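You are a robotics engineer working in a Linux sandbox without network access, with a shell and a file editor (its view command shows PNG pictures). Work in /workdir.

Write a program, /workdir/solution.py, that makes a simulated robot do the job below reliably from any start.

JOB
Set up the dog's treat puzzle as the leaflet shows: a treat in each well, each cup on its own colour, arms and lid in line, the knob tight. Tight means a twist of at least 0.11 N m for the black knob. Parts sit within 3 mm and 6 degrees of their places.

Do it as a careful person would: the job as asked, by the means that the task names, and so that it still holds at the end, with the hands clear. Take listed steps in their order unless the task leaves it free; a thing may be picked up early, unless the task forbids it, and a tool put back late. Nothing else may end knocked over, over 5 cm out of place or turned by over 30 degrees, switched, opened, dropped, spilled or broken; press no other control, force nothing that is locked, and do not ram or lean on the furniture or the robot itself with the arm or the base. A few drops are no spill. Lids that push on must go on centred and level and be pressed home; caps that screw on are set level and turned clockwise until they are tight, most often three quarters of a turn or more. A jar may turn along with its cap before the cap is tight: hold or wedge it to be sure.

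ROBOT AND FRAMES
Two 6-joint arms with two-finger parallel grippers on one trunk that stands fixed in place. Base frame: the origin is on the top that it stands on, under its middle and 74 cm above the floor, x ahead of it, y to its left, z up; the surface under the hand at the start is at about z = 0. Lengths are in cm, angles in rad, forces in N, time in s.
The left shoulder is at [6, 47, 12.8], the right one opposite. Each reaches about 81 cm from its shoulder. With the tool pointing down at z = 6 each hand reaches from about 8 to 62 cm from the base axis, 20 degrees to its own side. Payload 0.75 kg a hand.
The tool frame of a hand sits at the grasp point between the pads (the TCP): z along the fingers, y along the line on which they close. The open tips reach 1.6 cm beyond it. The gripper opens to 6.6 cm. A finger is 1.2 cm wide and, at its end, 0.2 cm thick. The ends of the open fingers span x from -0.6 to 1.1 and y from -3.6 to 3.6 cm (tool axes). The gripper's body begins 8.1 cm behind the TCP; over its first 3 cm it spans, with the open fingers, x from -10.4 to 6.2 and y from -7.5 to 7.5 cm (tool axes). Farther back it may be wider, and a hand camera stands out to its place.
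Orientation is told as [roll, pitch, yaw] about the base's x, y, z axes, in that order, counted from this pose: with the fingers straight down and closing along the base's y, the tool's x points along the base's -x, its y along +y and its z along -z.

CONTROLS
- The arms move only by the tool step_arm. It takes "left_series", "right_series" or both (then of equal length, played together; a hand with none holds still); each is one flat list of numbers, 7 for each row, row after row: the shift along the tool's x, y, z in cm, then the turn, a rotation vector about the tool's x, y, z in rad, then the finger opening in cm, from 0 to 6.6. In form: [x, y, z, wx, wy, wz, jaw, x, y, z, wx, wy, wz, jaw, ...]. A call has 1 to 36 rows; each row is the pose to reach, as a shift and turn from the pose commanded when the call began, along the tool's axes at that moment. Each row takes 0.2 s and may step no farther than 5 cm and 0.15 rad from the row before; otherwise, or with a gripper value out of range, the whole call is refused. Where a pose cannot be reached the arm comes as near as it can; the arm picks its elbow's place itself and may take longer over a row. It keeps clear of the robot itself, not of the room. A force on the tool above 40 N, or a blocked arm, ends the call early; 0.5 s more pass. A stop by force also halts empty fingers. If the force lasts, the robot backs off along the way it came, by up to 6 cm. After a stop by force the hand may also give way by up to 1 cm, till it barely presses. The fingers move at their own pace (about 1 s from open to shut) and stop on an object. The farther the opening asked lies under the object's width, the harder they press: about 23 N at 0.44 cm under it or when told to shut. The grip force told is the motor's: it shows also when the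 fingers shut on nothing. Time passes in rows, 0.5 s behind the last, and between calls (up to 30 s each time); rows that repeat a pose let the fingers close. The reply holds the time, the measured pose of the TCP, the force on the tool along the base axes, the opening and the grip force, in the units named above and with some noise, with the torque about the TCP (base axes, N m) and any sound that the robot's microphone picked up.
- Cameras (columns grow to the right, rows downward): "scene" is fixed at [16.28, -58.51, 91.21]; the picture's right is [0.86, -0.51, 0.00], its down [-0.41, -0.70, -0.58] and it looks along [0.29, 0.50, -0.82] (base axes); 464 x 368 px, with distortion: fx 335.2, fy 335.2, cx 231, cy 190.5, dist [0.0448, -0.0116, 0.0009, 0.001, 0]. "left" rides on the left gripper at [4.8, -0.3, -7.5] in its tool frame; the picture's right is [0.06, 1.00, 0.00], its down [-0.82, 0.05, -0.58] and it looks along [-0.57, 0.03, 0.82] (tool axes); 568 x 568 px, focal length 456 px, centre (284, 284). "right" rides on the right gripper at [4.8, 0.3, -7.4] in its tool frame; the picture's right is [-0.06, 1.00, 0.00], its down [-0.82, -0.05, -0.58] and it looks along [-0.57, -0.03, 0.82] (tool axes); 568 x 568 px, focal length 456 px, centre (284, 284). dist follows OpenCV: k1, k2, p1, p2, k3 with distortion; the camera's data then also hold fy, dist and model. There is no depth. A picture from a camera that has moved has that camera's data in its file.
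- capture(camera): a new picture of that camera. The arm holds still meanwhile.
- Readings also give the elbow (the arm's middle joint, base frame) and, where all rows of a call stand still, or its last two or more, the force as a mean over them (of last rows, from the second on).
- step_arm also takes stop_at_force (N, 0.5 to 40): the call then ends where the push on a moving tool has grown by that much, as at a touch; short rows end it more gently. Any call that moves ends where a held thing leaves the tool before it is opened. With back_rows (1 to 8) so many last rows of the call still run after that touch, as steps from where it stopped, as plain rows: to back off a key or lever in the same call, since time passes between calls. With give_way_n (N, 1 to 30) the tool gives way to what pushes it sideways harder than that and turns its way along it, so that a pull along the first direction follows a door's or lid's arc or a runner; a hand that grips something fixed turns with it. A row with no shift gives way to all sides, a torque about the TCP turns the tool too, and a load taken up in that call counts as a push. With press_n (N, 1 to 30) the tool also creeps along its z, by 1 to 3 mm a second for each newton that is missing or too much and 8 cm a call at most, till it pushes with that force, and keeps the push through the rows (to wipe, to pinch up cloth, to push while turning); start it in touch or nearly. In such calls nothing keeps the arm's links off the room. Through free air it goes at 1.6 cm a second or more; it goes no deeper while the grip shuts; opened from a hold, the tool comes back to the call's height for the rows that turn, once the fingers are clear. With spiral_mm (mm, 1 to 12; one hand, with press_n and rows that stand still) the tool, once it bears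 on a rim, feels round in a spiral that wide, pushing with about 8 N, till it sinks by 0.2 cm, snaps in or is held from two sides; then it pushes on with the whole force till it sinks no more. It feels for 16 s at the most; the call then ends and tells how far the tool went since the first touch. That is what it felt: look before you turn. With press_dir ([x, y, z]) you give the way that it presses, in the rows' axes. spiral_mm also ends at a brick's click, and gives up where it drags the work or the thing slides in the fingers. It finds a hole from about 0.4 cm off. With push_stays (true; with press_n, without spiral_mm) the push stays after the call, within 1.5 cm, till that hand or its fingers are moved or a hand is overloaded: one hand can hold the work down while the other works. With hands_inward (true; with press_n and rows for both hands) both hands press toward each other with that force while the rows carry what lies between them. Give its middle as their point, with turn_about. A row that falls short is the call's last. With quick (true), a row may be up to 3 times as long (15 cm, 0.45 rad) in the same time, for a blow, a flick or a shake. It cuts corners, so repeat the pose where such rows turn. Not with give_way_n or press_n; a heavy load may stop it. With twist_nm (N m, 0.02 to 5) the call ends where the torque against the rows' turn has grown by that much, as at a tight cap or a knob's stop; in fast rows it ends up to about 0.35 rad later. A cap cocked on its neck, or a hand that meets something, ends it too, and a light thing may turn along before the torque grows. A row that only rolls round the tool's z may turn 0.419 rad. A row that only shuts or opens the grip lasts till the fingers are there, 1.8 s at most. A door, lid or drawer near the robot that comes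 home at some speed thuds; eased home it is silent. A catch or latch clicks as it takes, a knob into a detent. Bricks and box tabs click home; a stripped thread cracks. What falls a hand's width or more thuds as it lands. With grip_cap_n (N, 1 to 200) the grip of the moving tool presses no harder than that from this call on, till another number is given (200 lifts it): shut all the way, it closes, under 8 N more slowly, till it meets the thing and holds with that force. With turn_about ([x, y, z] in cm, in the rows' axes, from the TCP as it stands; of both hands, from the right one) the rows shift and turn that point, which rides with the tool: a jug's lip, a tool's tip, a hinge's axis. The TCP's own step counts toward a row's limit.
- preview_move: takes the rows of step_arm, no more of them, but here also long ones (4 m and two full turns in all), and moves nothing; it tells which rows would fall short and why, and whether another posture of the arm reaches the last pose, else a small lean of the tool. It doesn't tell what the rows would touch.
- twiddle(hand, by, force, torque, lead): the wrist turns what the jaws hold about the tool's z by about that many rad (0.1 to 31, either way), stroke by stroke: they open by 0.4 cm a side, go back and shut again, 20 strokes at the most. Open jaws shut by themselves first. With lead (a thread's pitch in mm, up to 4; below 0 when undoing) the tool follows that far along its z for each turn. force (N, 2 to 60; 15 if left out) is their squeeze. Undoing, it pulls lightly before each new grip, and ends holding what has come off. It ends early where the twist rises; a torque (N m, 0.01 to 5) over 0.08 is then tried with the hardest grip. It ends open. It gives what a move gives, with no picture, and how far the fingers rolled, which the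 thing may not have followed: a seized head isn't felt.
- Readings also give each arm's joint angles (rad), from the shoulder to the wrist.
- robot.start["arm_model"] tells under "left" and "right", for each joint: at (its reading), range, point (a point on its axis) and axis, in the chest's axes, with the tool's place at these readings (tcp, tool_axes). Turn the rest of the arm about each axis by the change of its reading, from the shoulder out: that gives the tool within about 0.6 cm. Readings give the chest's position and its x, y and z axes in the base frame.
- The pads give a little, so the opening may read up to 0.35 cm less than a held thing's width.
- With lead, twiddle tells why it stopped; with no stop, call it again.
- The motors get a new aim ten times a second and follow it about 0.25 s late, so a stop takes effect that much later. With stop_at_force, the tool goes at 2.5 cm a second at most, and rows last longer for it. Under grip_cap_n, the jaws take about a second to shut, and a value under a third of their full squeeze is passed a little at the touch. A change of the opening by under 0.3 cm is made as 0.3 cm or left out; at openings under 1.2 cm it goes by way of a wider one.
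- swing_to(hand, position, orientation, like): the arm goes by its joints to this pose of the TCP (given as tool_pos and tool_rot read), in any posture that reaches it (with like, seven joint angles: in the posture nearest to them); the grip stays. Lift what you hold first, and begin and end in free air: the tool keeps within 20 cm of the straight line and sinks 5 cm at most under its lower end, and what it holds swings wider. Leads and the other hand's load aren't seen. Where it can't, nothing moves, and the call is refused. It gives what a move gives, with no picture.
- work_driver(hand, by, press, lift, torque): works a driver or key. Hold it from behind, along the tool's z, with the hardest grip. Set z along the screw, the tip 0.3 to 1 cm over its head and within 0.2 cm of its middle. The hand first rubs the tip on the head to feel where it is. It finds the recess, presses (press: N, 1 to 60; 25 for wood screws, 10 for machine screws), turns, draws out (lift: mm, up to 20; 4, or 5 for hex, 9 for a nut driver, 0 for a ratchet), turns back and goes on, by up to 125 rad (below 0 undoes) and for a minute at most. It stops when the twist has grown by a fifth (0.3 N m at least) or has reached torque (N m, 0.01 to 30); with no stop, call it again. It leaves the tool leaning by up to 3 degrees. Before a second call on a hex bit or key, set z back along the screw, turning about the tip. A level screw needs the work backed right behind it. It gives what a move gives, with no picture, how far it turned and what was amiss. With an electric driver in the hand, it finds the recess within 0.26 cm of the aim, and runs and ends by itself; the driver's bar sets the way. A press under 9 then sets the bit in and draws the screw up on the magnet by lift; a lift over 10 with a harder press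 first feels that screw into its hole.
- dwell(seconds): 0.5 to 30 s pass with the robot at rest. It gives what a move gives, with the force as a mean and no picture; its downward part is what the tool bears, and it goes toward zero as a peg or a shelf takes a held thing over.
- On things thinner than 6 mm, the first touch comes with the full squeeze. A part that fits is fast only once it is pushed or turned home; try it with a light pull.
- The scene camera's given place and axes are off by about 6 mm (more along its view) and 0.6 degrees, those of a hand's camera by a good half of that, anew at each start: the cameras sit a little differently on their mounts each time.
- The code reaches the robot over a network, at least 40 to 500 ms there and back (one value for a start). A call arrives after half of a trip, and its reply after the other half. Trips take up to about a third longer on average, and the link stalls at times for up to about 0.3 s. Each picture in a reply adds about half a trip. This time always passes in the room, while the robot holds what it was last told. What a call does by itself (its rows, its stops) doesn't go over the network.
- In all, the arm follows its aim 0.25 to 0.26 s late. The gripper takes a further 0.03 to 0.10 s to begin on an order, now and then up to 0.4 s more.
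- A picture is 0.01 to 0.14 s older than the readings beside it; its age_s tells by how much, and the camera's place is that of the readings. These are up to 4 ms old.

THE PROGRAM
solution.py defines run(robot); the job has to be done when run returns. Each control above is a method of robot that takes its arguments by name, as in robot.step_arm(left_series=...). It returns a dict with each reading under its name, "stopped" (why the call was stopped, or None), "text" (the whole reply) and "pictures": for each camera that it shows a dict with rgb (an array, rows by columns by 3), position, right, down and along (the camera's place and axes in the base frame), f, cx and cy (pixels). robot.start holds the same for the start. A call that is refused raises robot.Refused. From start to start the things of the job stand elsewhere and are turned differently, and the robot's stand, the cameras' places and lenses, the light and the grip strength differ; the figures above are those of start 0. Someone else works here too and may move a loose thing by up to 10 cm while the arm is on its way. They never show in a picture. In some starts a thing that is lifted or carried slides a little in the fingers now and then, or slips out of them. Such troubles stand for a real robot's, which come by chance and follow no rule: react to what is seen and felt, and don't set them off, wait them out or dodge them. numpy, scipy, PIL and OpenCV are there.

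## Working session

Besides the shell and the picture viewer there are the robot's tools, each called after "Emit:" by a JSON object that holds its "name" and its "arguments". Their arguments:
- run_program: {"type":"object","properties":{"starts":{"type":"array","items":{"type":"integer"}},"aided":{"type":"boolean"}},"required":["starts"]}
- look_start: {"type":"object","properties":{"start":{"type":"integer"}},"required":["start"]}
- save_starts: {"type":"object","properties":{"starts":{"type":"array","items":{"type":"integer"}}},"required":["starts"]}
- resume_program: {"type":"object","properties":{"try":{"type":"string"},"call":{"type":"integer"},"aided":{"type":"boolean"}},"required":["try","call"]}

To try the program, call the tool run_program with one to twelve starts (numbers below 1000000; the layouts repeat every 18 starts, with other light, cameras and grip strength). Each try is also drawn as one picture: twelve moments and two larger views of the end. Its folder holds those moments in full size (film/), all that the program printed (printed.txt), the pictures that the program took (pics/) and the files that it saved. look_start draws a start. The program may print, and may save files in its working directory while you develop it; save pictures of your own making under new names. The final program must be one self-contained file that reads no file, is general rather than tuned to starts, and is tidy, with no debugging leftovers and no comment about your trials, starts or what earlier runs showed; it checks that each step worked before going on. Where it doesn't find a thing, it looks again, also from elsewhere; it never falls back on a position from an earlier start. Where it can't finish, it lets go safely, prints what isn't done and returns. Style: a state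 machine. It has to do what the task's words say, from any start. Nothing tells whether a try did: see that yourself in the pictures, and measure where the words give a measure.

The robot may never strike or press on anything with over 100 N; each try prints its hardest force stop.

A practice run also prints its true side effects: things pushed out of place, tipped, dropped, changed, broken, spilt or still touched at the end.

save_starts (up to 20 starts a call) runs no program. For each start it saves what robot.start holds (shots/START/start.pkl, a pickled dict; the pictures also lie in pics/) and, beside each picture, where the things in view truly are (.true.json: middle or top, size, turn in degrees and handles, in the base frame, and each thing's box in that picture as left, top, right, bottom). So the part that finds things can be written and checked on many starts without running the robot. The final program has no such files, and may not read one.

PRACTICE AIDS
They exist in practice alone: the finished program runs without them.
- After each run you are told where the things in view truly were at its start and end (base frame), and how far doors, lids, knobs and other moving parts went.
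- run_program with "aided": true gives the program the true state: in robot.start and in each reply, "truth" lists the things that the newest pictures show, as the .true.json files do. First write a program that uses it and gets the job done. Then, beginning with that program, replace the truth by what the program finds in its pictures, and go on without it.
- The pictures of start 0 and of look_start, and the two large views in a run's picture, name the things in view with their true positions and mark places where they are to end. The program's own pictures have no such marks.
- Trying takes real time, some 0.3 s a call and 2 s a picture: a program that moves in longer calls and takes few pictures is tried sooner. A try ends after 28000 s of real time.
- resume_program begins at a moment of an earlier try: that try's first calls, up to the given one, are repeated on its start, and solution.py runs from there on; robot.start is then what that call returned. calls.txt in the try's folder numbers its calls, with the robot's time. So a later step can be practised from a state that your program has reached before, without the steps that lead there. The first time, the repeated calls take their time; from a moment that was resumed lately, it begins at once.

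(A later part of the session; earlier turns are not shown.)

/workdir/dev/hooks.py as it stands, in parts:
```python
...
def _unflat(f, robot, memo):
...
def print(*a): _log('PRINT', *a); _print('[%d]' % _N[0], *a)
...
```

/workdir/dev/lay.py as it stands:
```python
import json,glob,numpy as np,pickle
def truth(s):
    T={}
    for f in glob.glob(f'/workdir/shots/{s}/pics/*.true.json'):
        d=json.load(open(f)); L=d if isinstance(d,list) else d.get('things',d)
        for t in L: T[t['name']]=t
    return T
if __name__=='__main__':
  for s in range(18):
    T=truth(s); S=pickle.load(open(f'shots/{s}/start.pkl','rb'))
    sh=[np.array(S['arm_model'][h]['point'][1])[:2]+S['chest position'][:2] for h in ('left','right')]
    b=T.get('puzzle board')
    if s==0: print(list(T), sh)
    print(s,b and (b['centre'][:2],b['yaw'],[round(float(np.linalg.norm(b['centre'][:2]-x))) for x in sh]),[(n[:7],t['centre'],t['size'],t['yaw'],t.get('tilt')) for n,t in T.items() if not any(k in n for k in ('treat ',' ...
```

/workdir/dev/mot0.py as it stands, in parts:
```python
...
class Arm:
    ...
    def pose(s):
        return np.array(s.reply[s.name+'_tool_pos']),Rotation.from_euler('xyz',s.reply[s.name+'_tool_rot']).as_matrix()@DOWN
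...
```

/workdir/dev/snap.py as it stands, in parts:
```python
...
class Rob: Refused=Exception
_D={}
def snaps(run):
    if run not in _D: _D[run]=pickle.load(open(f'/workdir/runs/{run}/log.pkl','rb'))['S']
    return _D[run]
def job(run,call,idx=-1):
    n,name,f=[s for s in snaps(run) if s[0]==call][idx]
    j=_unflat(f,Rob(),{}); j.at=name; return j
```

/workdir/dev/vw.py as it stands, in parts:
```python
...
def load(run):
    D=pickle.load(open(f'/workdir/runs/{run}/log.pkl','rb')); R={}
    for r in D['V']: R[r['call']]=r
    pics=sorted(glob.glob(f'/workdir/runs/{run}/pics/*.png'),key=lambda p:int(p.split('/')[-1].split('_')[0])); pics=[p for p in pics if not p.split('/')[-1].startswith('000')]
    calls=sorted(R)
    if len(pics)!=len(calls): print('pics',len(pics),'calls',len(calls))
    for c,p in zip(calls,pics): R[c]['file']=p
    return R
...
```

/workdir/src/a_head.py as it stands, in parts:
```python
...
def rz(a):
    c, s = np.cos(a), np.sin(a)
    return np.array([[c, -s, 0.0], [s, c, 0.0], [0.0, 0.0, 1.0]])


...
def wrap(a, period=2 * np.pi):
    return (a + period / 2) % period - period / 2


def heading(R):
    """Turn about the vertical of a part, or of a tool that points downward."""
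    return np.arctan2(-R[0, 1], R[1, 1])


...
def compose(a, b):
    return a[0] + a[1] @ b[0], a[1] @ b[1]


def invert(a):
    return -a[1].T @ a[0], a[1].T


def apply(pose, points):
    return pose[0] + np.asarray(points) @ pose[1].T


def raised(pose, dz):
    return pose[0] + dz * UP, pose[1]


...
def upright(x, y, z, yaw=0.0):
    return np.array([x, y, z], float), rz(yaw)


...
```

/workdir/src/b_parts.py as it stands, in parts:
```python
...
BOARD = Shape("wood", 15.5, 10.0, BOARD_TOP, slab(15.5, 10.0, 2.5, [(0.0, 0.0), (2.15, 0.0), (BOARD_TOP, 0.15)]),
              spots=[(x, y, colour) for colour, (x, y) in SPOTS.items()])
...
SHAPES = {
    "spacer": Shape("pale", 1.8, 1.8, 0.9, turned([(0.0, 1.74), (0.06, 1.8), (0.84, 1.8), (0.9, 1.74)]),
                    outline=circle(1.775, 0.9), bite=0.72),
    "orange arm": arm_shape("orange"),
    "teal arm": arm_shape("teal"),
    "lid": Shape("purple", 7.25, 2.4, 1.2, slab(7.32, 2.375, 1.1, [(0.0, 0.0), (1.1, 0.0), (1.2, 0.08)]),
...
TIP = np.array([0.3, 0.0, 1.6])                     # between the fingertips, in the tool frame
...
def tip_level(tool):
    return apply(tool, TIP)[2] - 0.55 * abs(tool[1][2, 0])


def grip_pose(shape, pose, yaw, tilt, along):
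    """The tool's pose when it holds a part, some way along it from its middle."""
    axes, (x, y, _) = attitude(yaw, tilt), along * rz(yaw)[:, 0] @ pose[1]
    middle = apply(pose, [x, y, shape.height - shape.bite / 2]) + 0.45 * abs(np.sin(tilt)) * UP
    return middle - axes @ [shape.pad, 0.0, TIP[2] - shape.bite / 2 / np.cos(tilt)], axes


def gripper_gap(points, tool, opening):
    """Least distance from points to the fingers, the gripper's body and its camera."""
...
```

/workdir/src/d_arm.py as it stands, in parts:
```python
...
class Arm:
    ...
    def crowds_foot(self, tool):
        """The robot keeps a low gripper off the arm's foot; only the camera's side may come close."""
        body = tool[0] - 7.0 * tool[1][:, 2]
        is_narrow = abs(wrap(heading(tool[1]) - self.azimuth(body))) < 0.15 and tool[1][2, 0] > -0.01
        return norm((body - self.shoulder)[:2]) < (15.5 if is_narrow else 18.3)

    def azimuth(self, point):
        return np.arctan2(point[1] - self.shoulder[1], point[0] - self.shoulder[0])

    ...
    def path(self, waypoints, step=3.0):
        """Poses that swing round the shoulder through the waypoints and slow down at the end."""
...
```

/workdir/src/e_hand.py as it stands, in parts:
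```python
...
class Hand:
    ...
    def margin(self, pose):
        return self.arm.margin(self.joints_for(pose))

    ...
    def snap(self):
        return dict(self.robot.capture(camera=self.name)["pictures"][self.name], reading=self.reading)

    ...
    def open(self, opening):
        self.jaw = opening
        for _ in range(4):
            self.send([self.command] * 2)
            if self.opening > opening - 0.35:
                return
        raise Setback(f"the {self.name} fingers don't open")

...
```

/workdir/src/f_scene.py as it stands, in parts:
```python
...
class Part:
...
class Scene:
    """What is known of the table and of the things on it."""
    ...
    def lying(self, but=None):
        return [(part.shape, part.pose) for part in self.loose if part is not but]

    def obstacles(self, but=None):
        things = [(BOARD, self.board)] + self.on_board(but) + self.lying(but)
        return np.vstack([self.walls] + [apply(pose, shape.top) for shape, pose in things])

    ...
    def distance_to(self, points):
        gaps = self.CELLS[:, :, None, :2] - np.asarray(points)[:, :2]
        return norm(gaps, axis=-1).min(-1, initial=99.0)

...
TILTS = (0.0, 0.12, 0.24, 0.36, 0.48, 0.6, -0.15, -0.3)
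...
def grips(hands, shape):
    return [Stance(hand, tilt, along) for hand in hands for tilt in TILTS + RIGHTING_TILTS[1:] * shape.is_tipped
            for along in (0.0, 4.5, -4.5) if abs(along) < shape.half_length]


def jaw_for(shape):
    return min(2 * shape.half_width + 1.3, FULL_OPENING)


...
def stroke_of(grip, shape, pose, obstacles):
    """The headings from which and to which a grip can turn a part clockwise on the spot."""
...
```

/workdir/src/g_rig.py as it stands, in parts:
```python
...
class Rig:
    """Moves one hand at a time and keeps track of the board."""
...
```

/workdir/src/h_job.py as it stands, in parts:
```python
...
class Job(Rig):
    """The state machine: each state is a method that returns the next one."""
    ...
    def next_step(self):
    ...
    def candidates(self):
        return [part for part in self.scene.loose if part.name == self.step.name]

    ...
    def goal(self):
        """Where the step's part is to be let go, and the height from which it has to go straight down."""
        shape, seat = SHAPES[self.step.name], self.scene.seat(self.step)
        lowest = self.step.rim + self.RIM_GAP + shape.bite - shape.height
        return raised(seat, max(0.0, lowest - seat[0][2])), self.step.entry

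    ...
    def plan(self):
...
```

View /workdir/runs/041_start162/film.png

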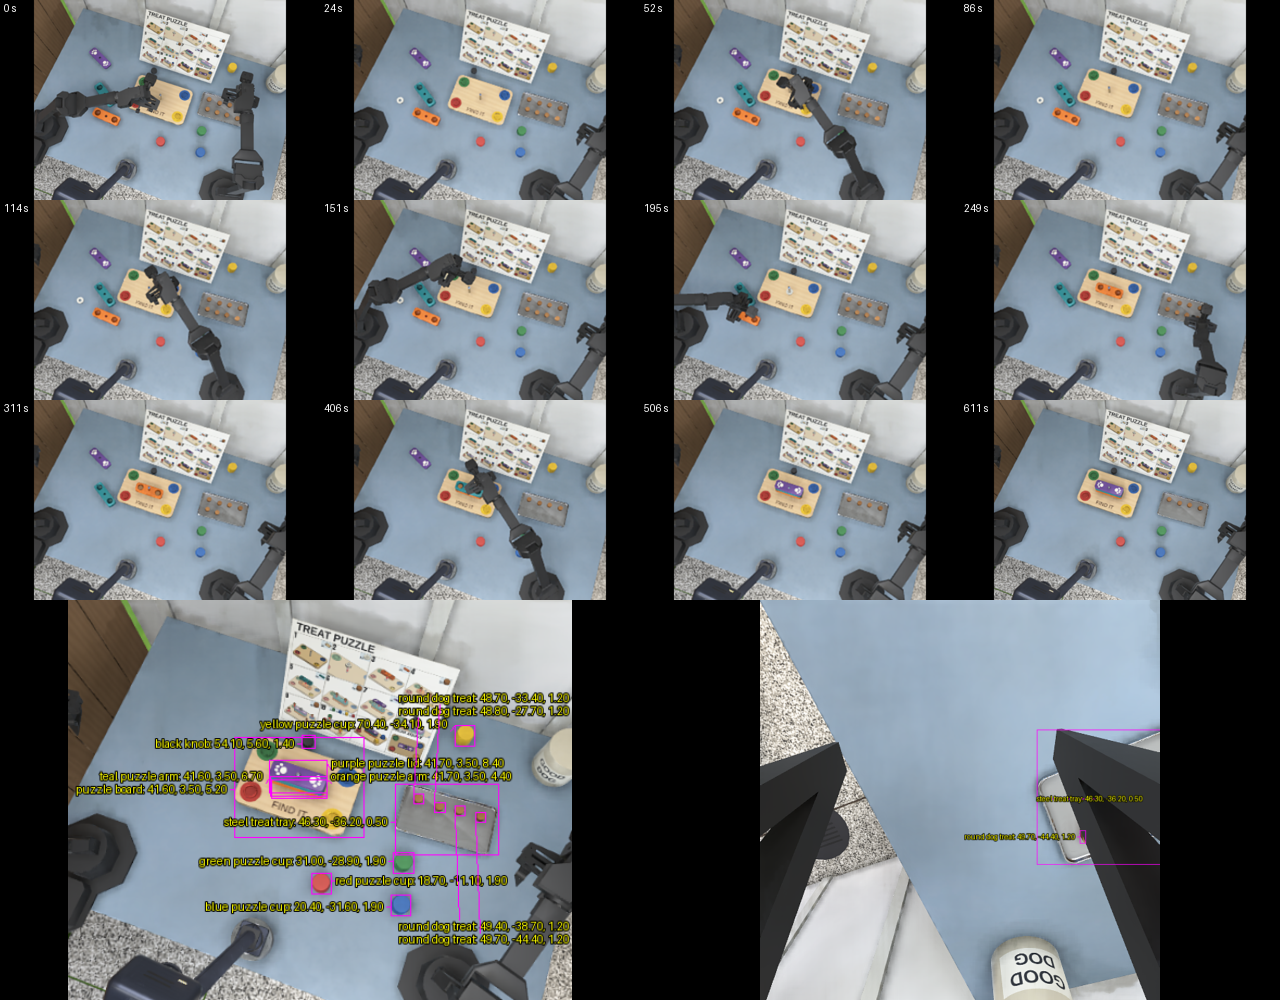

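```bash
cd /workdir && cat dev/snap.py; echo ------; cat dev/lay3.py; echo ------; cat dev/plan.py | head -60; echo -----; cat dev/hooks.py | head -120; ls shots | head -40
```

```text
import pickle,sys,glob
src=''.join(open(f).read() for f in sorted(glob.glob('/workdir/src/[a-z]_*.py')))
exec(src)
np.set_printoptions(precision=2,suppress=True,linewidth=200)
h=open('/workdir/dev/hooks.py').read(); exec(h[h.index('def _unflat'):h.index('def _wrap')])
class Rob: Refused=Exception
_D={}
def snaps(run):
    if run not in _D: _D[run]=pickle.load(open(f'/workdir/runs/{run}/log.pkl','rb'))['S']
    return _D[run]
def job(run,call,idx=-1):
    n,name,f=[s for s in snaps(run) if s[0]==call][idx]
    j=_unflat(f,Rob(),{}); j.at=name; return j
------
import sys; sys.path.insert(0,'/workdir/dev')
import vw, snap
from snap import *
run=sys.argv[1]; R=vw.load(run); ims=[]
for c in map(int,sys.argv[2:]):
    r=R[c]; cs=[s[0] for s in snaps(run) if s[0]>=c]; j=job(run,min(cs),0)
    pic=dict(r['pic'],rgb=cv2.imread(r['file'])[...,::-1].copy())
    v=View(pic,r['gains'],r['reading'],r['tool'],r['camera']); v.hide_fingers(r['opening']); v.rgb=pic['rgb']
    for f in r['fits']:
        if f[0]=='board': v.camera=f[4]
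    v.camera=r['fits'][-1][4]
    out=[]
    for step,part in reversed(j.scene.placed.items()):
        if not part.shape.is_round:
            fit=j.inspect(step,v); y=heading(fit.pose[1])-heading(j.scene.board[1])
            out.append('%s seen %.2f match %.2f yaw %.1f +-%.1f'%(step.name[:4],fit.seen,fit.match,np.degrees(wrap(y,np.pi)),np.degrees(max(fit.information[5,5],1)**-.5)))
            if fit.match>.6: j.scene.turn_layer(step,y)
            if step.name=='orange arm':
                ab=[(o,t) for o,t in j.scene.on_board(but=part) if t[0][2]>5]
                ims.append(vw.diag(v,part.shape,compose(j.scene.board,upright(0,0,3.2,np.radians(2.5))),size=380,label=str(c),hidden=j.scene.hidden(v,ab)))
    print(c,' | '.join(out))
vw.sheet(ims)
------
import sys,pickle,time
sys.path.insert(0,'/workdir/dev')
from lay import truth
import glob
exec(''.join(open(f).read() for f in sorted(glob.glob('/workdir/src/[a-z]_*.py'))))
class R:
    Refused=Exception
NM={'white spacer':'spacer','orange puzzle arm':'orange arm','teal puzzle arm':'teal arm','purple puzzle lid':'lid','black knob':'knob'}
for s in map(int,sys.argv[1:]) if sys.argv[1:] else range(18):
    r=R(); r.start=pickle.load(open(f'/workdir/shots/{s}/start.pkl','rb')); j=Job(r); T=truth(s); b=T['puzzle board']
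    j.calibration.state[-3:]=*b['centre'][:2],np.radians(b['yaw']); j.knows_board=True; sc=j.scene
    for n,t in T.items():
        m=NM.get(n) or (n.split()[0]+' cup' if 'cup' in n else 'treat' if n.startswith('round dog') else None)
        if m: sc.loose.append(Part(m,upright(*t['centre'][:2],.4*(m=='treat'),np.radians(t['yaw']))))
    ok=(sc.CELLS[...,0]<56)&(sc.CELLS[...,0]>12)&(abs(sc.CELLS[...,1])<55); sc.filled+=1; sc.bare+=ok
    out=[]; t0=time.time()
    for j.step in j.steps:
        if not j.candidates():
            if j.step.name=='treat': sc.loose.append(Part('treat',upright(42,-33,.4)))
            else: out.append('?'); sc.placed[j.step]=Part(j.step.name,upright(*j.step.seat)); continue
        txt=''
        try:
            while True:
                j.plan(); st=j.stance; txt+=st.hand.name[0]+('%.2g'%st.tilt if st.tilt else '')+('@%+d'%st.along if st.along else '')
                if not j.spot: break
                j.part.pose=j.spot; txt+='>(%d,%d)'%tuple(j.spot[0][:2])
        except GiveUp as e: txt+='FAIL '+str(e)
        sc.loose.remove(j.part); j.part.pose=upright(*j.step.seat); sc.placed[j.step]=j.part; out.append(txt)
    print(s,' '.join(out),'%.1fs'%(time.time()-t0))
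-----


# ======== development hooks ========
import pickle as _pk, time as _tm, traceback as _tb
np.set_printoptions(precision=2, suppress=True, linewidth=200)
_L = []; _V = []; _T = {}; _N = [0]; _S = []
def _log(*a):
    _L.append('%4d ' % _N[0] + ' '.join(str(x) for x in a))
class _Rob:
    def __init__(s, r): s.r = r; s.start = r.start; s.Refused = r.Refused
    def __getattr__(s, n):
        f = getattr(s.r, n)
        def g(**k):
            out = f(**k); _N[0] += 1
            if n == 'capture': out['pictures'][k['camera']]['call'] = _N[0]
            if out.get('truth'): _T['last'] = out['truth']
            if n not in ('capture', 'preview_move'):
                _T['time'] = out.get('time')
                t = out['text']; odd = [l for l in t.split('\n') if not l.startswith(('left joints', 'right joints')) and not l.startswith(('time', 'left_', 'right_', 'chest', 'truth')) and l.strip()]
                if odd: _log('   TEXT', n, ' / '.join(odd)[:400])
            elif n == 'preview_move' and 'every row is in reach' not in out: _log('   PREVIEW', out['text'][:300])
            return out
        return g
_ALL = {**SHAPES, 'board': BOARD, 'sunk': SUNK_TREAT, **{n + '/' + str(i): s for n, l in TIPPED.items() for i, s in enumerate(l)}}
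def _sname(shape): return next((n for n, s in _ALL.items() if s.hull is shape.hull), None)
def _flat(o, memo):
    if id(o) in memo: return ('ref', id(o))
    if isinstance(o, (list, tuple)): return ('seq', type(o).__name__, [_flat(x, memo) for x in o])
    if isinstance(o, dict): return ('dict', [(_flat(k, memo), _flat(v, memo)) for k, v in o.items() if not (isinstance(k, str) and k == 'rgb')])
    if isinstance(o, _Rob): return ('robot',)
    if isinstance(o, Shape): return ('val', _sname(o))
    if hasattr(o, '__self__'): return ('meth', _flat(o.__self__, memo), o.__name__)
    if type(o).__name__ in ('Job', 'Hand', 'Arm', 'Calibration', 'Scene', 'Part', 'Step', 'Stance', 'Friction'):
        memo[id(o)] = o; return ('obj', id(o), type(o).__name__, _flat(o.__dict__, memo))
    if isinstance(o, np.ndarray):
        if o.size > 3000: return ('val', _big.setdefault(o.tobytes(), o.copy()))
        return ('val', o.copy())
    return ('val', o)
_big = {}
def _unflat(f, robot, memo):
    _SH = {**SHAPES, **{n + '/' + str(i): s for n, l in TIPPED.items() for i, s in enumerate(l)}}
    k = f[0]
    if k == 'ref': return memo[f[1]]
    if k == 'seq': return {'list': list, 'tuple': tuple}[f[1]](_unflat(x, robot, memo) for x in f[2])
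    if k == 'dict': return {_unflat(a, robot, memo): _unflat(b, robot, memo) for a, b in f[1]}
    if k == 'robot': return robot
    if k == 'meth': return getattr(_unflat(f[1], robot, memo), f[2])
    if k == 'obj':
        o = memo[f[1]] = object.__new__(globals()[f[2]]); o.__dict__.update(_unflat(f[3], robot, memo))
        if f[2] == 'Hand' and 'mount_shift' in o.__dict__: o.mount_error = np.r_[o.__dict__.pop('mount_shift'), 0, 0, 0]
        if f[2] == 'Part': o.shape = _SH[o.__dict__.get('shape') or o.name]
        return o
    return f[1].copy() if isinstance(f[1], np.ndarray) else f[1]
def _wrap(cls, name, after=None, before=None):
    if not hasattr(cls, name): return
    f = getattr(cls, name)
    def g(s, *a, **k):
        b = before(s, *a, **k) if before else None
        out = f(s, *a, **k)
        if after: after(s, out, b, *a, **k)
        return out
    g.__name__ = name; setattr(cls, name, g)
_J = []
class _Stop(BaseException): pass
def _state(name):
    def before(j):
        if name in _STOP and _S: raise _Stop
        if not _J: _J.append(j)
        if not _OFF: _S.append((_N[0], name, _flat(j, {})))
        st = j.stance
        _log(name.upper(), '%s %s' % (j.step.name, j.step.where) if name in ('locate', 'square') else '', ('%s yaw %.2f tilt %.2f along %.1f cost %.2f spot %s' % (st.hand.name, st.yaw, st.tilt, st.along, st.cost, j.spot and j.spot[0])) if name in ('approach', 'lower', 'grip_knob') else '')
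    _wrap(Job, name, before=before)
_OFF = False
for _n in _STATES: _state(_n)
def _ff(f): return 'None' if f is None else 'seen %.2f match %.2f tw %s %s' % (f.seen, f.match, f.twist[:3], np.degrees(f.twist[3:]).round(1))
_F = []
_fs = fit_shape
def fit_shape(view, shape, *a, **k):
    f = _fs(view, shape, *a, **k); _F[:] = [f]
    if hasattr(view, 'rec'): view.rec['fits'].append((_sname(shape), f.pose, f.match, f.seen, view.camera))
    return f
def _view(h, v, b, pic):
    v.rec = dict(call=pic.get('call'), hand=h.name, pic={k: x for k, x in pic.items() if k != 'rgb'}, gains=h.gains, reading=v.reading, tool=v.tool, camera=v.camera, opening=h.opening, fits=[], truth=_T.get('last')); _V.append(v.rec)
_wrap(Hand, 'view', _view)
_wrap(Hand, 'learn_camera', lambda h, o, b, p: _log('  camera', h.name, o, h.gains, h.mount_error[:3], np.degrees(h.mount_error[3:])))
_wrap(Hand, 'settle', lambda h, o, b, pose, point, *a, **k: _log('  settle n=%d' % (_N[0] - b), apply(pose, point) - apply(h.tool, point), 'bias', (h.friction.state[:6] * 1000).round(0)), lambda h, *a, **k: _N[0])
_wrap(Hand, 'nudge', lambda h, o, b, pose, point, *a, **k: _log('    nudge', 'z %.2f' % apply(pose, point)[2], 'miss', apply(pose, point) - apply(h.tool, point), 'ang %.1f' % np.degrees(norm(rlog(pose[1].T @ h.tool[1]))), 'T' * bool(k.get('touching'))))
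for _n in ('shut', 'open'): _wrap(Hand, _n, lambda h, o, b, *a, **k: _log('  jaw', a, h.opening, 'calls', _N[0] - b, 'tips %.2f' % tip_level(h.tool)), lambda *a: _N[0])
_wrap(Job, 'see_board', lambda j, o, b, *a, **k: _log('  board', a[0].name, 'OK' if o else 'FAIL', _ff(_F[0] if _F else None), 'slack %.3f' % _F[0].slack(10.) if _F else '', j.calibration.state[-3:-1], '%.1f' % np.degrees(j.calibration.state[-1])), lambda j, *a, **k: _F.clear())
_wrap(Hand, 'measure_load', lambda h, o, b, *a, **k: _log('  load', 'seen %.2f match %.2f' % (o.seen, o.match), 'd', h.load.pose[0] - b[0], np.degrees(rlog(h.load.pose[1] @ b[1].T)).round(1), 'at', h.load.pose[0], 'open', h.opening), lambda h, *a, **k: h.load.pose)
_wrap(Job, 'inspect', lambda j, o, b, step, *a, **k: _log('  inspect', step.name, 'seen %.2f match %.2f' % (o.seen, o.match), 'off', compose(invert(j.scene.seat(step)), o.pose)[0], 'yaw %.1f +-%.1f' % (np.degrees(wrap(heading(o.pose[1]) - heading(j.scene.board[1]), np.pi)), np.degrees(max(o.information[5, 5], 1) ** -.5))))
_wrap(Scene, 'adopt', lambda s, o, b, sg: sg and len(sg) < 12 and _log('  adopt', [(_sname(p.shape), p.pose[0].round(1).tolist(), 'yaw %.0f lean %.0f' % (np.degrees(heading(p.pose[1])), np.degrees(lean(p.pose[1])))) for _, p in sg]))
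_wrap(Job, 'refit', lambda j, o, b, *a: _log('  refit', _sname(o.shape), _ff(o)))
_wrap(Job, 'take_stock', lambda j, o, b: _log('  stock', [(p.name, p.pose[0].round(1).tolist()) for p in j.scene.loose], len(j.scene.walls)))
_wrap(Job, 'swing_round', lambda j, o, b, yaw: _log('    swing', '%.2f' % yaw, 'twist %.2f' % j.hand.twist, j.hand.tool[0]))
_wrap(Hand, 'feel_twist', lambda h, o, b: _log('    felt %.2f' % o))
_print = print
def print(*a): _log('PRINT', *a); _print('[%d]' % _N[0], *a)
def _defaults(r):
    ri = Rig.__init__; Rig.__init__ = lambda s, r: None
    try: return Job(r).__dict__
    finally: Rig.__init__ = ri
def run(robot):
    r = _Rob(robot); t0 = _tm.time()
    try:
        if _RESUME:
            best = None
            for _run, _call in _RESUME:
                D = _pk.load(open('/workdir/runs/%s/log.pkl' % _run, 'rb'))
                for n, name, f in [s for s in D['S'] if s[0] == _call][-1 if not _AT else 0:]:
                    if _AT and name != _AT: continue
                    j = _unflat(f, r, {}); d = sum(norm(h.reading[0] - robot.start[h.name + '_tool_pos']) for h in j.hands)
                    if best is None or d < best[0]: best = d, j, n, name, _run
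            d, j, n, name, _run = best; _print('resumed', _run, n, name, 'd %.2f' % d)
            for k, v in _defaults(r).items(): j.__dict__.setdefault(k, v)
            _N[0] = n; _sv = Job.survey; Job.survey = lambda s: (setattr(Job, 'survey', _sv), getattr(s, name))[1]
            _x = '/workdir/dev/extra.py'
            if _EXTRA: exec(_EXTRA, globals())
            j.run()
        else:
0
1
10
11
12
13
14
15
16
17
2
3
4
5
6
7
8
9
```

```bash
cd /workdir && cat > dev/c162.py <<'E'
exec(open('/workdir/dev/snap.py').read())
run='039_start144'
S=snaps(run); print([(n,a) for n,a,_ in S[:8]])
n=[n for n,a,_ in S if a=='next_step'][0]; j=job(run,n); sc=j.scene
print(sc.board, [(p.name,p.pose[0]) for p in sc.loose if p.name!='treat'])
k=[p for p in sc.loose if p.name=='knob'][0]
d=k.pose[0][:2]-[54.1,5.6]; j.calibration.state[-3:-1]=np.array([41.6,3.5])+d
w=sc.walls[len(Scene.ROBOT):]
for z in range(1,32,3):
    s=w[(abs(w[:,1]-5)<8)&(w[:,2]>=z)&(w[:,2]<z+3)]
    if len(s): print(z,s[:,0].min())
def build(upto):
    sc.placed={}
    for st in j.steps[:upto]: sc.placed[st]=Part(st.name,upright(*st.seat),SHAPES[st.name])
for upto in (0,8):
    build(upto); ob=sc.obstacles(but=k); print('upto',upto)
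    for h in j.hands:
        az=h.arm.azimuth(k.pose[0])
        for tilt in TILTS[:6]:
            row=[]
            for yaw in az+np.arange(-6,7)*np.pi/12:
                t=grip_pose(k.shape,k.pose,yaw,tilt,0); m=min(h.margin(t),h.margin(raised(t,2.8)))
                row.append('%5.1f'%gripper_gap(ob,t,jaw_for(k.shape)) if m>.025 else '    .')
            print(h.name[0],'%.2f az %.2f'%(tilt,az),''.join(row))
E
python3 dev/c162.py; python3 - <<'E'
import json,glob
for f in glob.glob('/workdir/shots/0/pics/*scene.true.json'):
    T=json.load(open(f)); T=T if isinstance(T,list) else T.get('things',T)
    for t in T:
        if 'leaf' in str(t) : print(t)
E
```

```text
[(0, 'survey'), (24, 'calibrate'), (47, 'take_stock'), (47, 'next_step'), (47, 'locate'), (47, 'plan'), (47, 'approach'), (50, 'grasp')]
(array([39.69, -3.16,  0.  ]), array([[ 0.01,  1.  ,  0.  ],
       [-1.  ,  0.01,  0.  ],
       [ 0.  ,  0.  ,  1.  ]])) [('blue cup', array([ 20.  , -31.46,  -0.04])), ('spacer', array([24.65, 37.3 ,  0.02])), ('green cup', array([ 30.65, -28.85,  -0.06])), ('orange arm', array([21.3 , 20.09,  0.15])), ('red cup', array([ 18.39, -11.01,  -0.05])), ('teal arm', array([32.17, 25.87,  0.06])), ('lid', array([50.84, 37.25,  0.26])), ('knob', array([53.9 ,  5.88,  0.02])), ('yellow cup', array([ 70.12, -34.15,  -0.04]))]
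1 59.0
4 59.0
7 60.0
10 61.0
13 62.0
16 63.0
19 64.0
22 65.0
25 66.0
28 67.0
31 76.0
upto 0
l 0.00 az -0.71     .    .    .    .    .    .    .    .    .    .    .    .    .
l 0.12 az -0.71     .    .    .    .    .    .    .    .    .    .    .    .    .
l 0.24 az -0.71     .    .    .    .    . -1.3 -1.4 -1.2    .    .    .    .    .
l 0.36 az -0.71     .    .    . -0.2 -0.5 -0.6 -0.5 -0.3  0.2  0.8    .    .    .
l 0.48 az -0.71     .    . -2.0 -0.3 -0.2  0.0  0.1 -0.8  0.1 -0.6 -0.5    .    .
l 0.60 az -0.71     .    . -2.2 -0.7 -0.2  0.0  0.1 -0.8 -1.4 -1.2 -0.9    .    .
r 0.00 az 0.83     .    .    .    .    .    .    .    .    .    .    .    .    .
r 0.12 az 0.83     .    .    .    .    .    .    .    .    .    .    .    .    .
r 0.24 az 0.83     .    .    .    .    .    .    .    .    .    .    .    .    .
r 0.36 az 0.83     .    .    .    .    .    .    .    .    .    .    .    .    .
r 0.48 az 0.83     .    .    .    .    .    .    .    .    .    .    .    .    .
r 0.60 az 0.83     .    .    .    .    .    .    .    .    .    .    .    .    .
upto 8
l 0.00 az -0.71     .    .    .    .    .    .    .    .    .    .    .    .    .
l 0.12 az -0.71     .    .    .    .    .    .    .    .    .    .    .    .    .
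l 0.24 az -0.71     .    .    .    .    . -1.3 -1.4 -1.2    .    .    .    .    .
l 0.36 az -0.71     .    .    . -0.2 -0.5 -0.6 -0.5 -0.5 -0.6 -0.5    .    .    .
l 0.48 az -0.71     .    . -2.0 -0.3 -0.2 -1.2 -1.2 -1.3 -1.5 -1.6 -1.4    .    .
l 0.60 az -0.71     .    . -2.2 -0.7 -0.2 -1.7 -2.0 -2.2 -2.1 -2.2 -2.1    .    .
r 0.00 az 0.83     .    .    .    .    .    .    .    .    .    .    .    .    .
r 0.12 az 0.83     .    .    .    .    .    .    .    .    .    .    .    .    .
r 0.24 az 0.83     .    .    .    .    .    .    .    .    .    .    .    .    .
r 0.36 az 0.83     .    .    .    .    .    .    .    .    .    .    .    .    .
r 0.48 az 0.83     .    .    .    .    .    .    .    .    .    .    .    .    .
r 0.60 az 0.83     .    .    .    .    .    .    .    .    .    .    .    .    .
```

```bash
cd /workdir && cat > dev/mc.py <<'E'
# mc.py WHAT N SEED : planning feasibility after someone moved the board (WHAT=board) or a part (WHAT=part)
exec(open('/workdir/dev/snap.py').read())
import time,os,copy
RUNS=['039_start%d'%s for s in range(144,150)]+['040_start%d'%s for s in range(150,162)]
if not os.path.exists('/workdir/dev/mc.pkl'):
    out={}
    for run in RUNS:
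        out[int(run[-3:])%18]=[f for n,a,f in snaps(run) if a=='next_step'][0]; _D.clear()
    pickle.dump(out,open('/workdir/dev/mc.pkl','wb'))
F=pickle.load(open('/workdir/dev/mc.pkl','rb'))
def foot(shape,pose): return cv2.convexHull(np.float32(apply(pose,shape.hull)[:,:2]))[:,0]
def dense(h): 
    h=np.vstack([h,h[:1]]); return np.vstack([np.linspace(a,b,2+int(norm(b-a)/.4)) for a,b in zip(h,h[1:])])
def gap(a,b):
    return min(min(-cv2.pointPolygonTest(a,tuple(map(float,p)),True) for p in dense(b)),min(-cv2.pointPolygonTest(b,tuple(map(float,p)),True) for p in a[:1]))
def make(lay,what,seed):
    rng=np.random.default_rng([lay,seed]); j=_unflat(F[lay],Rob(),{}); sc=j.scene
    ri=Rig.__init__; Rig.__init__=lambda s,r:None
    for k,v in Job(None).__dict__.items(): j.__dict__.setdefault(k,v)
    Rig.__init__=ri
    tr=np.array([p.pose[0][:2] for p in sc.loose if p.name=='treat']); c,(a,b),an=cv2.minAreaRect(np.float32(tr))
    tray=cv2.boxPoints((c,(a+6.5,b+6.5),an))
    low=sc.walls[sc.walls[:,2]<5][:,:2]
    for _ in range(300):
        d=rng.uniform(4,10)*rz(rng.uniform(0,7))[:,0]; yaw=rng.normal(0,.06)
        if what=='none': return j,'none'
        if what=='board': part=None; shape,pose=BOARD,sc.board
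        else: part=rng.choice([p for p in sc.loose if p.name!='treat']); shape,pose=part.shape,part.pose
        new=(pose[0]+d,rz(yaw)@pose[1]); h=foot(shape,new)
        others=[tray]+[foot(s,p) for s,p in sc.lying(part)+[(BOARD,sc.board)]*(part is not None)]
        if min(gap(h,o) for o in others if norm(o.mean(0)-h.mean(0))<40)<.5: continue
        if norm(dense(h)[:,None]-low,axis=2).min()<.5 or h[:,0].min()<3 or h[:,0].max()>75 or abs(h[:,1]).max()>68: continue
        uv=np.zeros(sc.bare.shape,bool); uv=sc.distance_to(apply(pose,shape.top))<1.5
        if part: part.pose=new
        else: j.calibration.state[-3:]+=[d[0],d[1],yaw]; sc.bare=sc.bare|uv
        return j,'%s %s'%(part.name if part else 'board',new[0][:2].round(1))
    return None,None
def play(j):
    sc=j.scene; out=[]
    for _ in range(60):
        state=j.next_step()
        if state==j.review: return out,None
        if state==j.reach_knob:
            shape,pose=j.part.shape,compose(sc.board,j.part.pose); ob=sc.obstacles(but=j.part)
            if max(np.ptp(stroke_of(g,shape,pose,ob)) for g in grips(j.hands,shape))<.3: return out,'no stroke'
            j.is_tight=True; continue
        if not j.candidates(): return out,'unknown '+j.step.name
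        try:
            for k in range(4):
                j.plan(); st=j.stance
                if not j.spot: break
                j.part.pose=j.spot; out.append('%s>%s'%(j.part.name,j.spot[0][:2]))
                if j.part.name!=j.step.name: break
        except GiveUp as e:
            return out,str(e)+' '+str([p.pose[0][:2].round(1).tolist() for p in j.candidates()][:2])
        if j.spot: continue
        sc.loose.remove(j.part); j.part.pose=upright(*j.step.seat); sc.placed[j.step]=j.part
    return out,'loop'
if __name__=='__main__':
    what,N,s0=sys.argv[1],int(sys.argv[2]),int(sys.argv[3]); bad=tot=0; t0=time.time()
    for seed in range(s0,s0+N):
        for lay in range(18):
            j,txt=make(lay,what,seed)
            if j is None: continue
            out,err=play(j); tot+=1; bad+=err is not None
            if err or 'v' in sys.argv: print(lay,seed,txt,out,err,flush=True)
    print(what,'failed',bad,'of',tot,'%.0fs'%(time.time()-t0))
E
python3 dev/mc.py none 1 0 v
```

```text
0 0 none ['treat>[16.  1.]', 'green cup>[16.  1.]'] None
1 0 none [] None
2 0 none ['lid>[14. 19.]', 'treat>[16.  1.]', 'green cup>[16.  1.]'] None
3 0 none ['orange arm>[24.  9.]', 'teal arm>[ 24. -59.]', 'lid>[22.  9.]'] None
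4 0 none ['treat>[ 14. -11.]', 'blue cup>[ 14. -11.]'] None
5 0 none ['treat>[14. -7.]', 'treat>[16. -5.]', 'blue cup>[16. -3.]'] None
6 0 none ['treat>[16. -1.]', 'yellow cup>[16. -1.]', 'blue cup>[16. -1.]'] None
7 0 none ['treat>[14. -7.]', 'red cup>[14. -9.]'] None
8 0 none ['treat>[16. -5.]', 'blue cup>[16. -5.]'] None
9 0 none ['orange arm>[14.  9.]', 'lid>[16.  9.]'] None
10 0 none ['treat>[14. -7.]', 'blue cup>[16. -9.]'] None
11 0 none ['treat>[16.  3.]', 'treat>[16.  3.]', 'yellow cup>[16.  5.]', 'blue cup>[16.  5.]'] None
12 0 none ['treat>[14.  3.]'] None
13 0 none ['treat>[16. -1.]', 'yellow cup>[16. -1.]', 'blue cup>[16. -3.]'] None
14 0 none ['treat>[16. -5.]', 'red cup>[16. -5.]'] None
15 0 none [] None
16 0 none ['treat>[14. -7.]', 'green cup>[12. -9.]'] None
17 0 none [] None
none failed 0 of 18 83s
```

```bash
cd /workdir && export OMP_NUM_THREADS=1 OPENBLAS_NUM_THREADS=1 && (timeout 3000 python3 dev/mc.py board 8 0 > dev/mc_board.txt 2>&1 &) ; timeout 570 python3 dev/mc.py part 6 0 > dev/mc_part.txt 2>&1; cut -c1-220 dev/mc_board.txt dev/mc_part.txt
```

```text
14 1 board [24.2  5.5] [] no hand can bring the blue cup on its colour [[53.6, -24.1]]
5 3 board [43. 10.] ['treat>[16. -1.]', 'treat>[16. -1.]'] no hand can bring the treat in the yellow well [[45.8, -14.5], [50.9, -19.7]]
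5 4 board [40.6  8.8] ['treat>[16. -1.]', 'treat>[16. -1.]', 'treat>[16. -1.]', 'treat>[16. -1.]'] no hand can bring the yellow cup on its colour [[40.8, -43.3]]
14 4 board [23.1  6.6] [] no hand can bring the treat in the blue well [[43.3, -20.0], [44.0, -14.4]]
5 5 board [43.   5.4] ['treat>[16. -1.]', 'treat>[16. -5.]'] no hand can bring the treat in the yellow well [[45.8, -14.5], [50.9, -19.7]]
5 6 board [42.8  6.4] ['treat>[16. -1.]', 'treat>[16. -5.]'] no hand can bring the treat in the yellow well [[45.8, -14.5], [50.9, -19.7]]
6 1 blue cup [ 14.8 -43.8] ['treat>[16. -1.]', 'yellow cup>[16. -1.]'] no hand can take the blue cup [[14.8, -43.8]]
6 2 lid [66.4 45.7] [] no hand can take the lid [[66.4, 45.7]]
15 2 blue cup [ 16.6 -47.5] [] no hand can take the blue cup [[16.6, -47.5]]
part failed 3 of 108 453s
```

```bash
cd /workdir && export OMP_NUM_THREADS=1 OPENBLAS_NUM_THREADS=1 && cat dev/mc_board.txt | tail -3 | cut -c1-200; cat > dev/mcwhy.py <<'E'
import sys; A=sys.argv[1:]; __name__='x'
exec(open('/workdir/dev/mc.py').read())
def parts_gap(points,tool,opening):
    pts=points[points[:, 2] > tip_level(tool) - 0.05]
    x, y, z = apply(invert(tool), pts).T
    y, back = np.abs(y), TIP[2] - z
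    fingers = [-back, back - 10, opening / 2 - y, y - opening / 2 - 0.2 - 0.37 * back, x - 0.9 - 0.25 * back, -0.3 - 0.36 * back - x]
    body = [z + 8.1, -24 - z, y - 7.5, x - 6.2, -10.4 - x]
    camera = [z + 6.5, -14 - z, y - 2.5, x - 7.5, 3.0 - x]
    return [(n,round(np.max(s,axis=0).min(),1),pts[np.max(s,axis=0).argmin()].round(0).tolist()) for n,s in zip('fbc',(fingers,body,camera))]
for a in A:
    what,lay,seed=a.split(':'); j,txt=make(int(lay),what,int(seed)); out,err=play(j); print(a,txt,err)
    if not err: continue
    shape=SHAPES[j.step.name]; part=j.candidates()[0]; ob=j.scene.obstacles(but=part)
    pose,entry=j.goal() if 'bring' in err else (part.pose,part.pose[0][2]+shape.bite+1.2)
    print('  at',pose[0]); res=[]
    for h in j.hands:
        az=h.arm.azimuth(pose[0])
        for tilt in np.arange(-.6,.91,.06):
          for along in (0,4.5,-4.5) if shape.half_length>5 else (0,):
            for yaw in az+np.arange(48)*np.pi/24 if shape.is_round else heading(pose[1])+np.array([0,np.pi]):
                t=grip_pose(shape,pose,yaw,tilt,along); m=min(h.margin(t),h.margin(raised(t,entry+.8-pose[0][2])))
                if m>-.03: res.append((gripper_gap(ob,t,jaw_for(shape)),h.name,tilt,wrap(yaw-az),m,h.arm.crowds_foot(t),t))
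    for cond in (lambda r:r[4]>.025 and not r[5], lambda r:r[4]>0.0 and not r[5], lambda r:r[4]>0.025):
        for r in sorted(filter(cond,res),key=lambda r:-r[0])[:1]: print('   gap %.1f %s tilt %.2f dyaw %.2f margin %.3f crowds %s'%r[:6],parts_gap(ob,r[6],jaw_for(shape)))
E
python3 dev/mcwhy.py board:14:1 board:5:3 board:5:4 board:14:4 board:5:5 board:5:6 part:6:1 part:6:2 part:15:2
```

```text
14 4 board [23.1  6.6] [] no hand can bring the treat in the blue well [[43.3, -20.0], [44.0, -14.4]]
5 5 board [43.   5.4] ['treat>[16. -1.]', 'treat>[16. -5.]'] no hand can bring the treat in the yellow well [[45.8, -14.5], [50.9, -19.7]]
5 6 board [42.8  6.4] ['treat>[16. -1.]', 'treat>[16. -5.]'] no hand can bring the treat in the yellow well [[45.8, -14.5], [50.9, -19.7]]Traceback (most recent call last):
  File "/workdir/dev/mcwhy.py", line 2, in <module>
    exec(open('/workdir/dev/mc.py').read())
    ~~~~^^^^^^^^^^^^^^^^^^^^^^^^^^^^^^^^^^^
  File "<string>", line 2, in <module>
  File "<string>", line 3, in <module>
  File "<string>", line 195, in <module>
    return _process_class(cls, init, repr, eq, order, unsafe_hash,
                          frozen, match_args, kw_only, slots,
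                          weakref_slot)
    and _is_type(type, cls, dataclasses, dataclasses.KW_ONLY,
        ~~~~~~~~^^^^^^^^^^^^^^^^^^^^^^^^^^^^^^^^^^^^^^^^^^^^^
                 _is_kw_only))):
                 ^^^^^^^^^^^^
    ns = sys.modules.get(cls.__module__).__dict__
         ^^^^^^^^^^^^^^^^^^^^^^^^^^^^^^^^^^^^^^^^
AttributeError: 'NoneType' object has no attribute '__dict__'. Did you mean: '__dir__'?
```

```bash
cd /workdir && export OMP_NUM_THREADS=1 OPENBLAS_NUM_THREADS=1 && sed -i "s/^if __name__=='__main__':/if sys.argv[0].endswith('mc.py'):/" dev/mc.py && sed -i "s/; __name__='x'//" dev/mcwhy.py && python3 dev/mcwhy.py board:14:1 board:5:3 board:5:4 board:14:4 board:5:5 board:5:6 part:6:1 part:6:2 part:15:2;  tail -3 dev/mc_board.txt | cut -c1-200
```

```text
board:14:1 board [24.2  5.5] no hand can bring the blue cup on its colour [[53.6, -24.1]]
  at [11.44  2.91  2.3 ]
   gap 0.6 right tilt 0.90 dyaw 0.65 margin 0.586 crowds False [('f', np.float64(0.9), [17.0, 5.0, 9.0]), ('b', np.float64(0.6), [5.0, -1.0, 20.0]), ('c', np.float64(4.1), [17.0, 5.0, 8.0])]
   gap 0.6 right tilt 0.90 dyaw 0.65 margin 0.586 crowds False [('f', np.float64(0.9), [17.0, 5.0, 9.0]), ('b', np.float64(0.6), [5.0, -1.0, 20.0]), ('c', np.float64(4.1), [17.0, 5.0, 8.0])]
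   gap 0.6 right tilt 0.90 dyaw 0.65 margin 0.586 crowds False [('f', np.float64(0.9), [17.0, 5.0, 9.0]), ('b', np.float64(0.6), [5.0, -1.0, 20.0]), ('c', np.float64(4.1), [17.0, 5.0, 8.0])]
board:5:3 board [43. 10.] no hand can bring the treat in the yellow well [[45.8, -14.5], [50.9, -19.7]]
  at [55.87  7.77  2.5 ]
   gap 2.2 right tilt 0.90 dyaw 0.26 margin 0.091 crowds False [('f', np.float64(2.2), [51.0, 10.0, 9.0]), ('b', np.float64(2.3), [65.0, 4.0, 17.0]), ('c', np.float64(4.7), [49.0, 9.0, 8.0])]
   gap 2.2 right tilt 0.90 dyaw 0.26 margin 0.091 crowds False [('f', np.float64(2.2), [51.0, 10.0, 9.0]), ('b', np.float64(2.3), [65.0, 4.0, 17.0]), ('c', np.float64(4.7), [49.0, 9.0, 8.0])]
   gap 2.2 right tilt 0.90 dyaw 0.26 margin 0.091 crowds False [('f', np.float64(2.2), [51.0, 10.0, 9.0]), ('b', np.float64(2.3), [65.0, 4.0, 17.0]), ('c', np.float64(4.7), [49.0, 9.0, 8.0])]
board:5:4 board [40.6  8.8] no hand can bring the yellow cup on its colour [[40.8, -43.3]]
  at [53.41  6.03  2.3 ]
   gap 1.6 right tilt 0.90 dyaw 0.52 margin 0.093 crowds False [('f', np.float64(1.6), [48.0, 8.0, 8.0]), ('b', np.float64(2.0), [61.0, -4.0, 5.0]), ('c', np.float64(5.3), [46.0, 8.0, 8.0])]
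   gap 1.6 right tilt 0.90 dyaw 0.52 margin 0.093 crowds False [('f', np.float64(1.6), [48.0, 8.0, 8.0]), ('b', np.float64(2.0), [61.0, -4.0, 5.0]), ('c', np.float64(5.3), [46.0, 8.0, 8.0])]
   gap 1.6 right tilt 0.90 dyaw 0.52 margin 0.093 crowds False [('f', np.float64(1.6), [48.0, 8.0, 8.0]), ('b', np.float64(2.0), [61.0, -4.0, 5.0]), ('c', np.float64(5.3), [46.0, 8.0, 8.0])]
board:14:4 board [23.1  6.6] no hand can bring the treat in the blue well [[43.3, -20.0], [44.0, -14.4]]
  at [10.35  3.84  2.5 ]
   gap 1.0 left tilt -0.60 dyaw 0.65 margin 0.265 crowds False [('f', np.float64(1.3), [15.0, 6.0, 9.0]), ('b', np.float64(1.0), [5.0, -1.0, 14.0]), ('c', np.float64(2.7), [4.0, 4.0, 14.0])]
   gap 1.0 left tilt -0.60 dyaw 0.65 margin 0.265 crowds False [('f', np.float64(1.3), [15.0, 6.0, 9.0]), ('b', np.float64(1.0), [5.0, -1.0, 14.0]), ('c', np.float64(2.7), [4.0, 4.0, 14.0])]
   gap 1.0 left tilt -0.60 dyaw 0.65 margin 0.265 crowds False [('f', np.float64(1.3), [15.0, 6.0, 9.0]), ('b', np.float64(1.0), [5.0, -1.0, 14.0]), ('c', np.float64(2.7), [4.0, 4.0, 14.0])]
board:5:5 board [43.   5.4] no hand can bring the treat in the yellow well [[45.8, -14.5], [50.9, -19.7]]
  at [56.03  4.46  2.5 ]
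   gap 1.7 right tilt 0.84 dyaw 0.39 margin 0.123 crowds False [('f', np.float64(2.1), [51.0, 6.0, 9.0]), ('b', np.float64(1.7), [62.0, -5.0, 8.0]), ('c', np.float64(4.6), [49.0, 6.0, 8.0])]
   gap 1.7 right tilt 0.84 dyaw 0.39 margin 0.123 crowds False [('f', np.float64(2.1), [51.0, 6.0, 9.0]), ('b', np.float64(1.7), [62.0, -5.0, 8.0]), ('c', np.float64(4.6), [49.0, 6.0, 8.0])]
   gap 1.7 right tilt 0.84 dyaw 0.39 margin 0.123 crowds False [('f', np.float64(2.1), [51.0, 6.0, 9.0]), ('b', np.float64(1.7), [62.0, -5.0, 8.0]), ('c', np.float64(4.6), [49.0, 6.0, 8.0])]
board:5:6 board [42.8  6.4] no hand can bring the treat in the yellow well [[45.8, -14.5], [50.9, -19.7]]
  at [55.81  5.18  2.5 ]
   gap 1.8 right tilt 0.78 dyaw 0.26 margin 0.099 crowds False [('f', np.float64(1.8), [50.0, 7.0, 9.0]), ('b', np.float64(1.8), [65.0, 3.0, 17.0]), ('c', np.float64(4.0), [49.0, 6.0, 8.0])]
   gap 1.8 right tilt 0.78 dyaw 0.26 margin 0.099 crowds False [('f', np.float64(1.8), [50.0, 7.0, 9.0]), ('b', np.float64(1.8), [65.0, 3.0, 17.0]), ('c', np.float64(4.0), [49.0, 6.0, 8.0])]
   gap 1.8 right tilt 0.78 dyaw 0.26 margin 0.099 crowds False [('f', np.float64(1.8), [50.0, 7.0, 9.0]), ('b', np.float64(1.8), [65.0, 3.0, 17.0]), ('c', np.float64(4.0), [49.0, 6.0, 8.0])]
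part:6:1 blue cup [ 14.8 -43.8] no hand can take the blue cup [[14.8, -43.8]]
  at [ 14.82 -43.75  -0.02]
   gap 2.8 right tilt 0.48 dyaw -2.88 margin 0.043 crowds True [('f', np.float64(2.8), [10.0, -44.0, 2.0]), ('b', np.float64(3.2), [10.0, -44.0, 11.0]), ('c', np.float64(7.0), [10.0, -44.0, 5.0])]
part:6:2 lid [66.4 45.7] no hand can take the lid [[66.4, 45.7]]
  at [66.42 45.73  0.33]
   gap 0.4 left tilt 0.78 dyaw 1.39 margin 0.031 crowds False [('f', np.float64(7.4), [77.0, 28.0, 4.0]), ('b', np.float64(0.4), [70.0, 28.0, 16.0]), ('c', np.float64(4.2), [69.0, 28.0, 7.0])]
   gap 1.5 left tilt 0.66 dyaw 1.39 margin 0.008 crowds False [('f', np.float64(7.3), [77.0, 28.0, 7.0]), ('b', np.float64(1.5), [72.0, 28.0, 16.0]), ('c', np.float64(4.9), [70.0, 28.0, 10.0])]
   gap 0.4 left tilt 0.78 dyaw 1.39 margin 0.031 crowds False [('f', np.float64(7.4), [77.0, 28.0, 4.0]), ('b', np.float64(0.4), [70.0, 28.0, 16.0]), ('c', np.float64(4.2), [69.0, 28.0, 7.0])]
part:15:2 blue cup [ 16.6 -47.5] no hand can take the blue cup [[16.6, -47.5]]
  at [ 16.64 -47.47   0.01]
   gap 3.7 right tilt 0.54 dyaw 2.75 margin 0.061 crowds True [('f', np.float64(3.7), [10.0, -50.0, 2.0]), ('b', np.float64(4.1), [10.0, -50.0, 11.0]), ('c', np.float64(6.4), [20.0, -40.0, 4.0])]
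14 4 board [23.1  6.6] [] no hand can bring the treat in the blue well [[43.3, -20.0], [44.0, -14.4]]
5 5 board [43.   5.4] ['treat>[16. -1.]', 'treat>[16. -5.]'] no hand can bring the treat in the yellow well [[45.8, -14.5], [50.9, -19.7]]
5 6 board [42.8  6.4] ['treat>[16. -1.]', 'treat>[16. -5.]'] no hand can bring the treat in the yellow well [[45.8, -14.5], [50.9, -19.7]]
```

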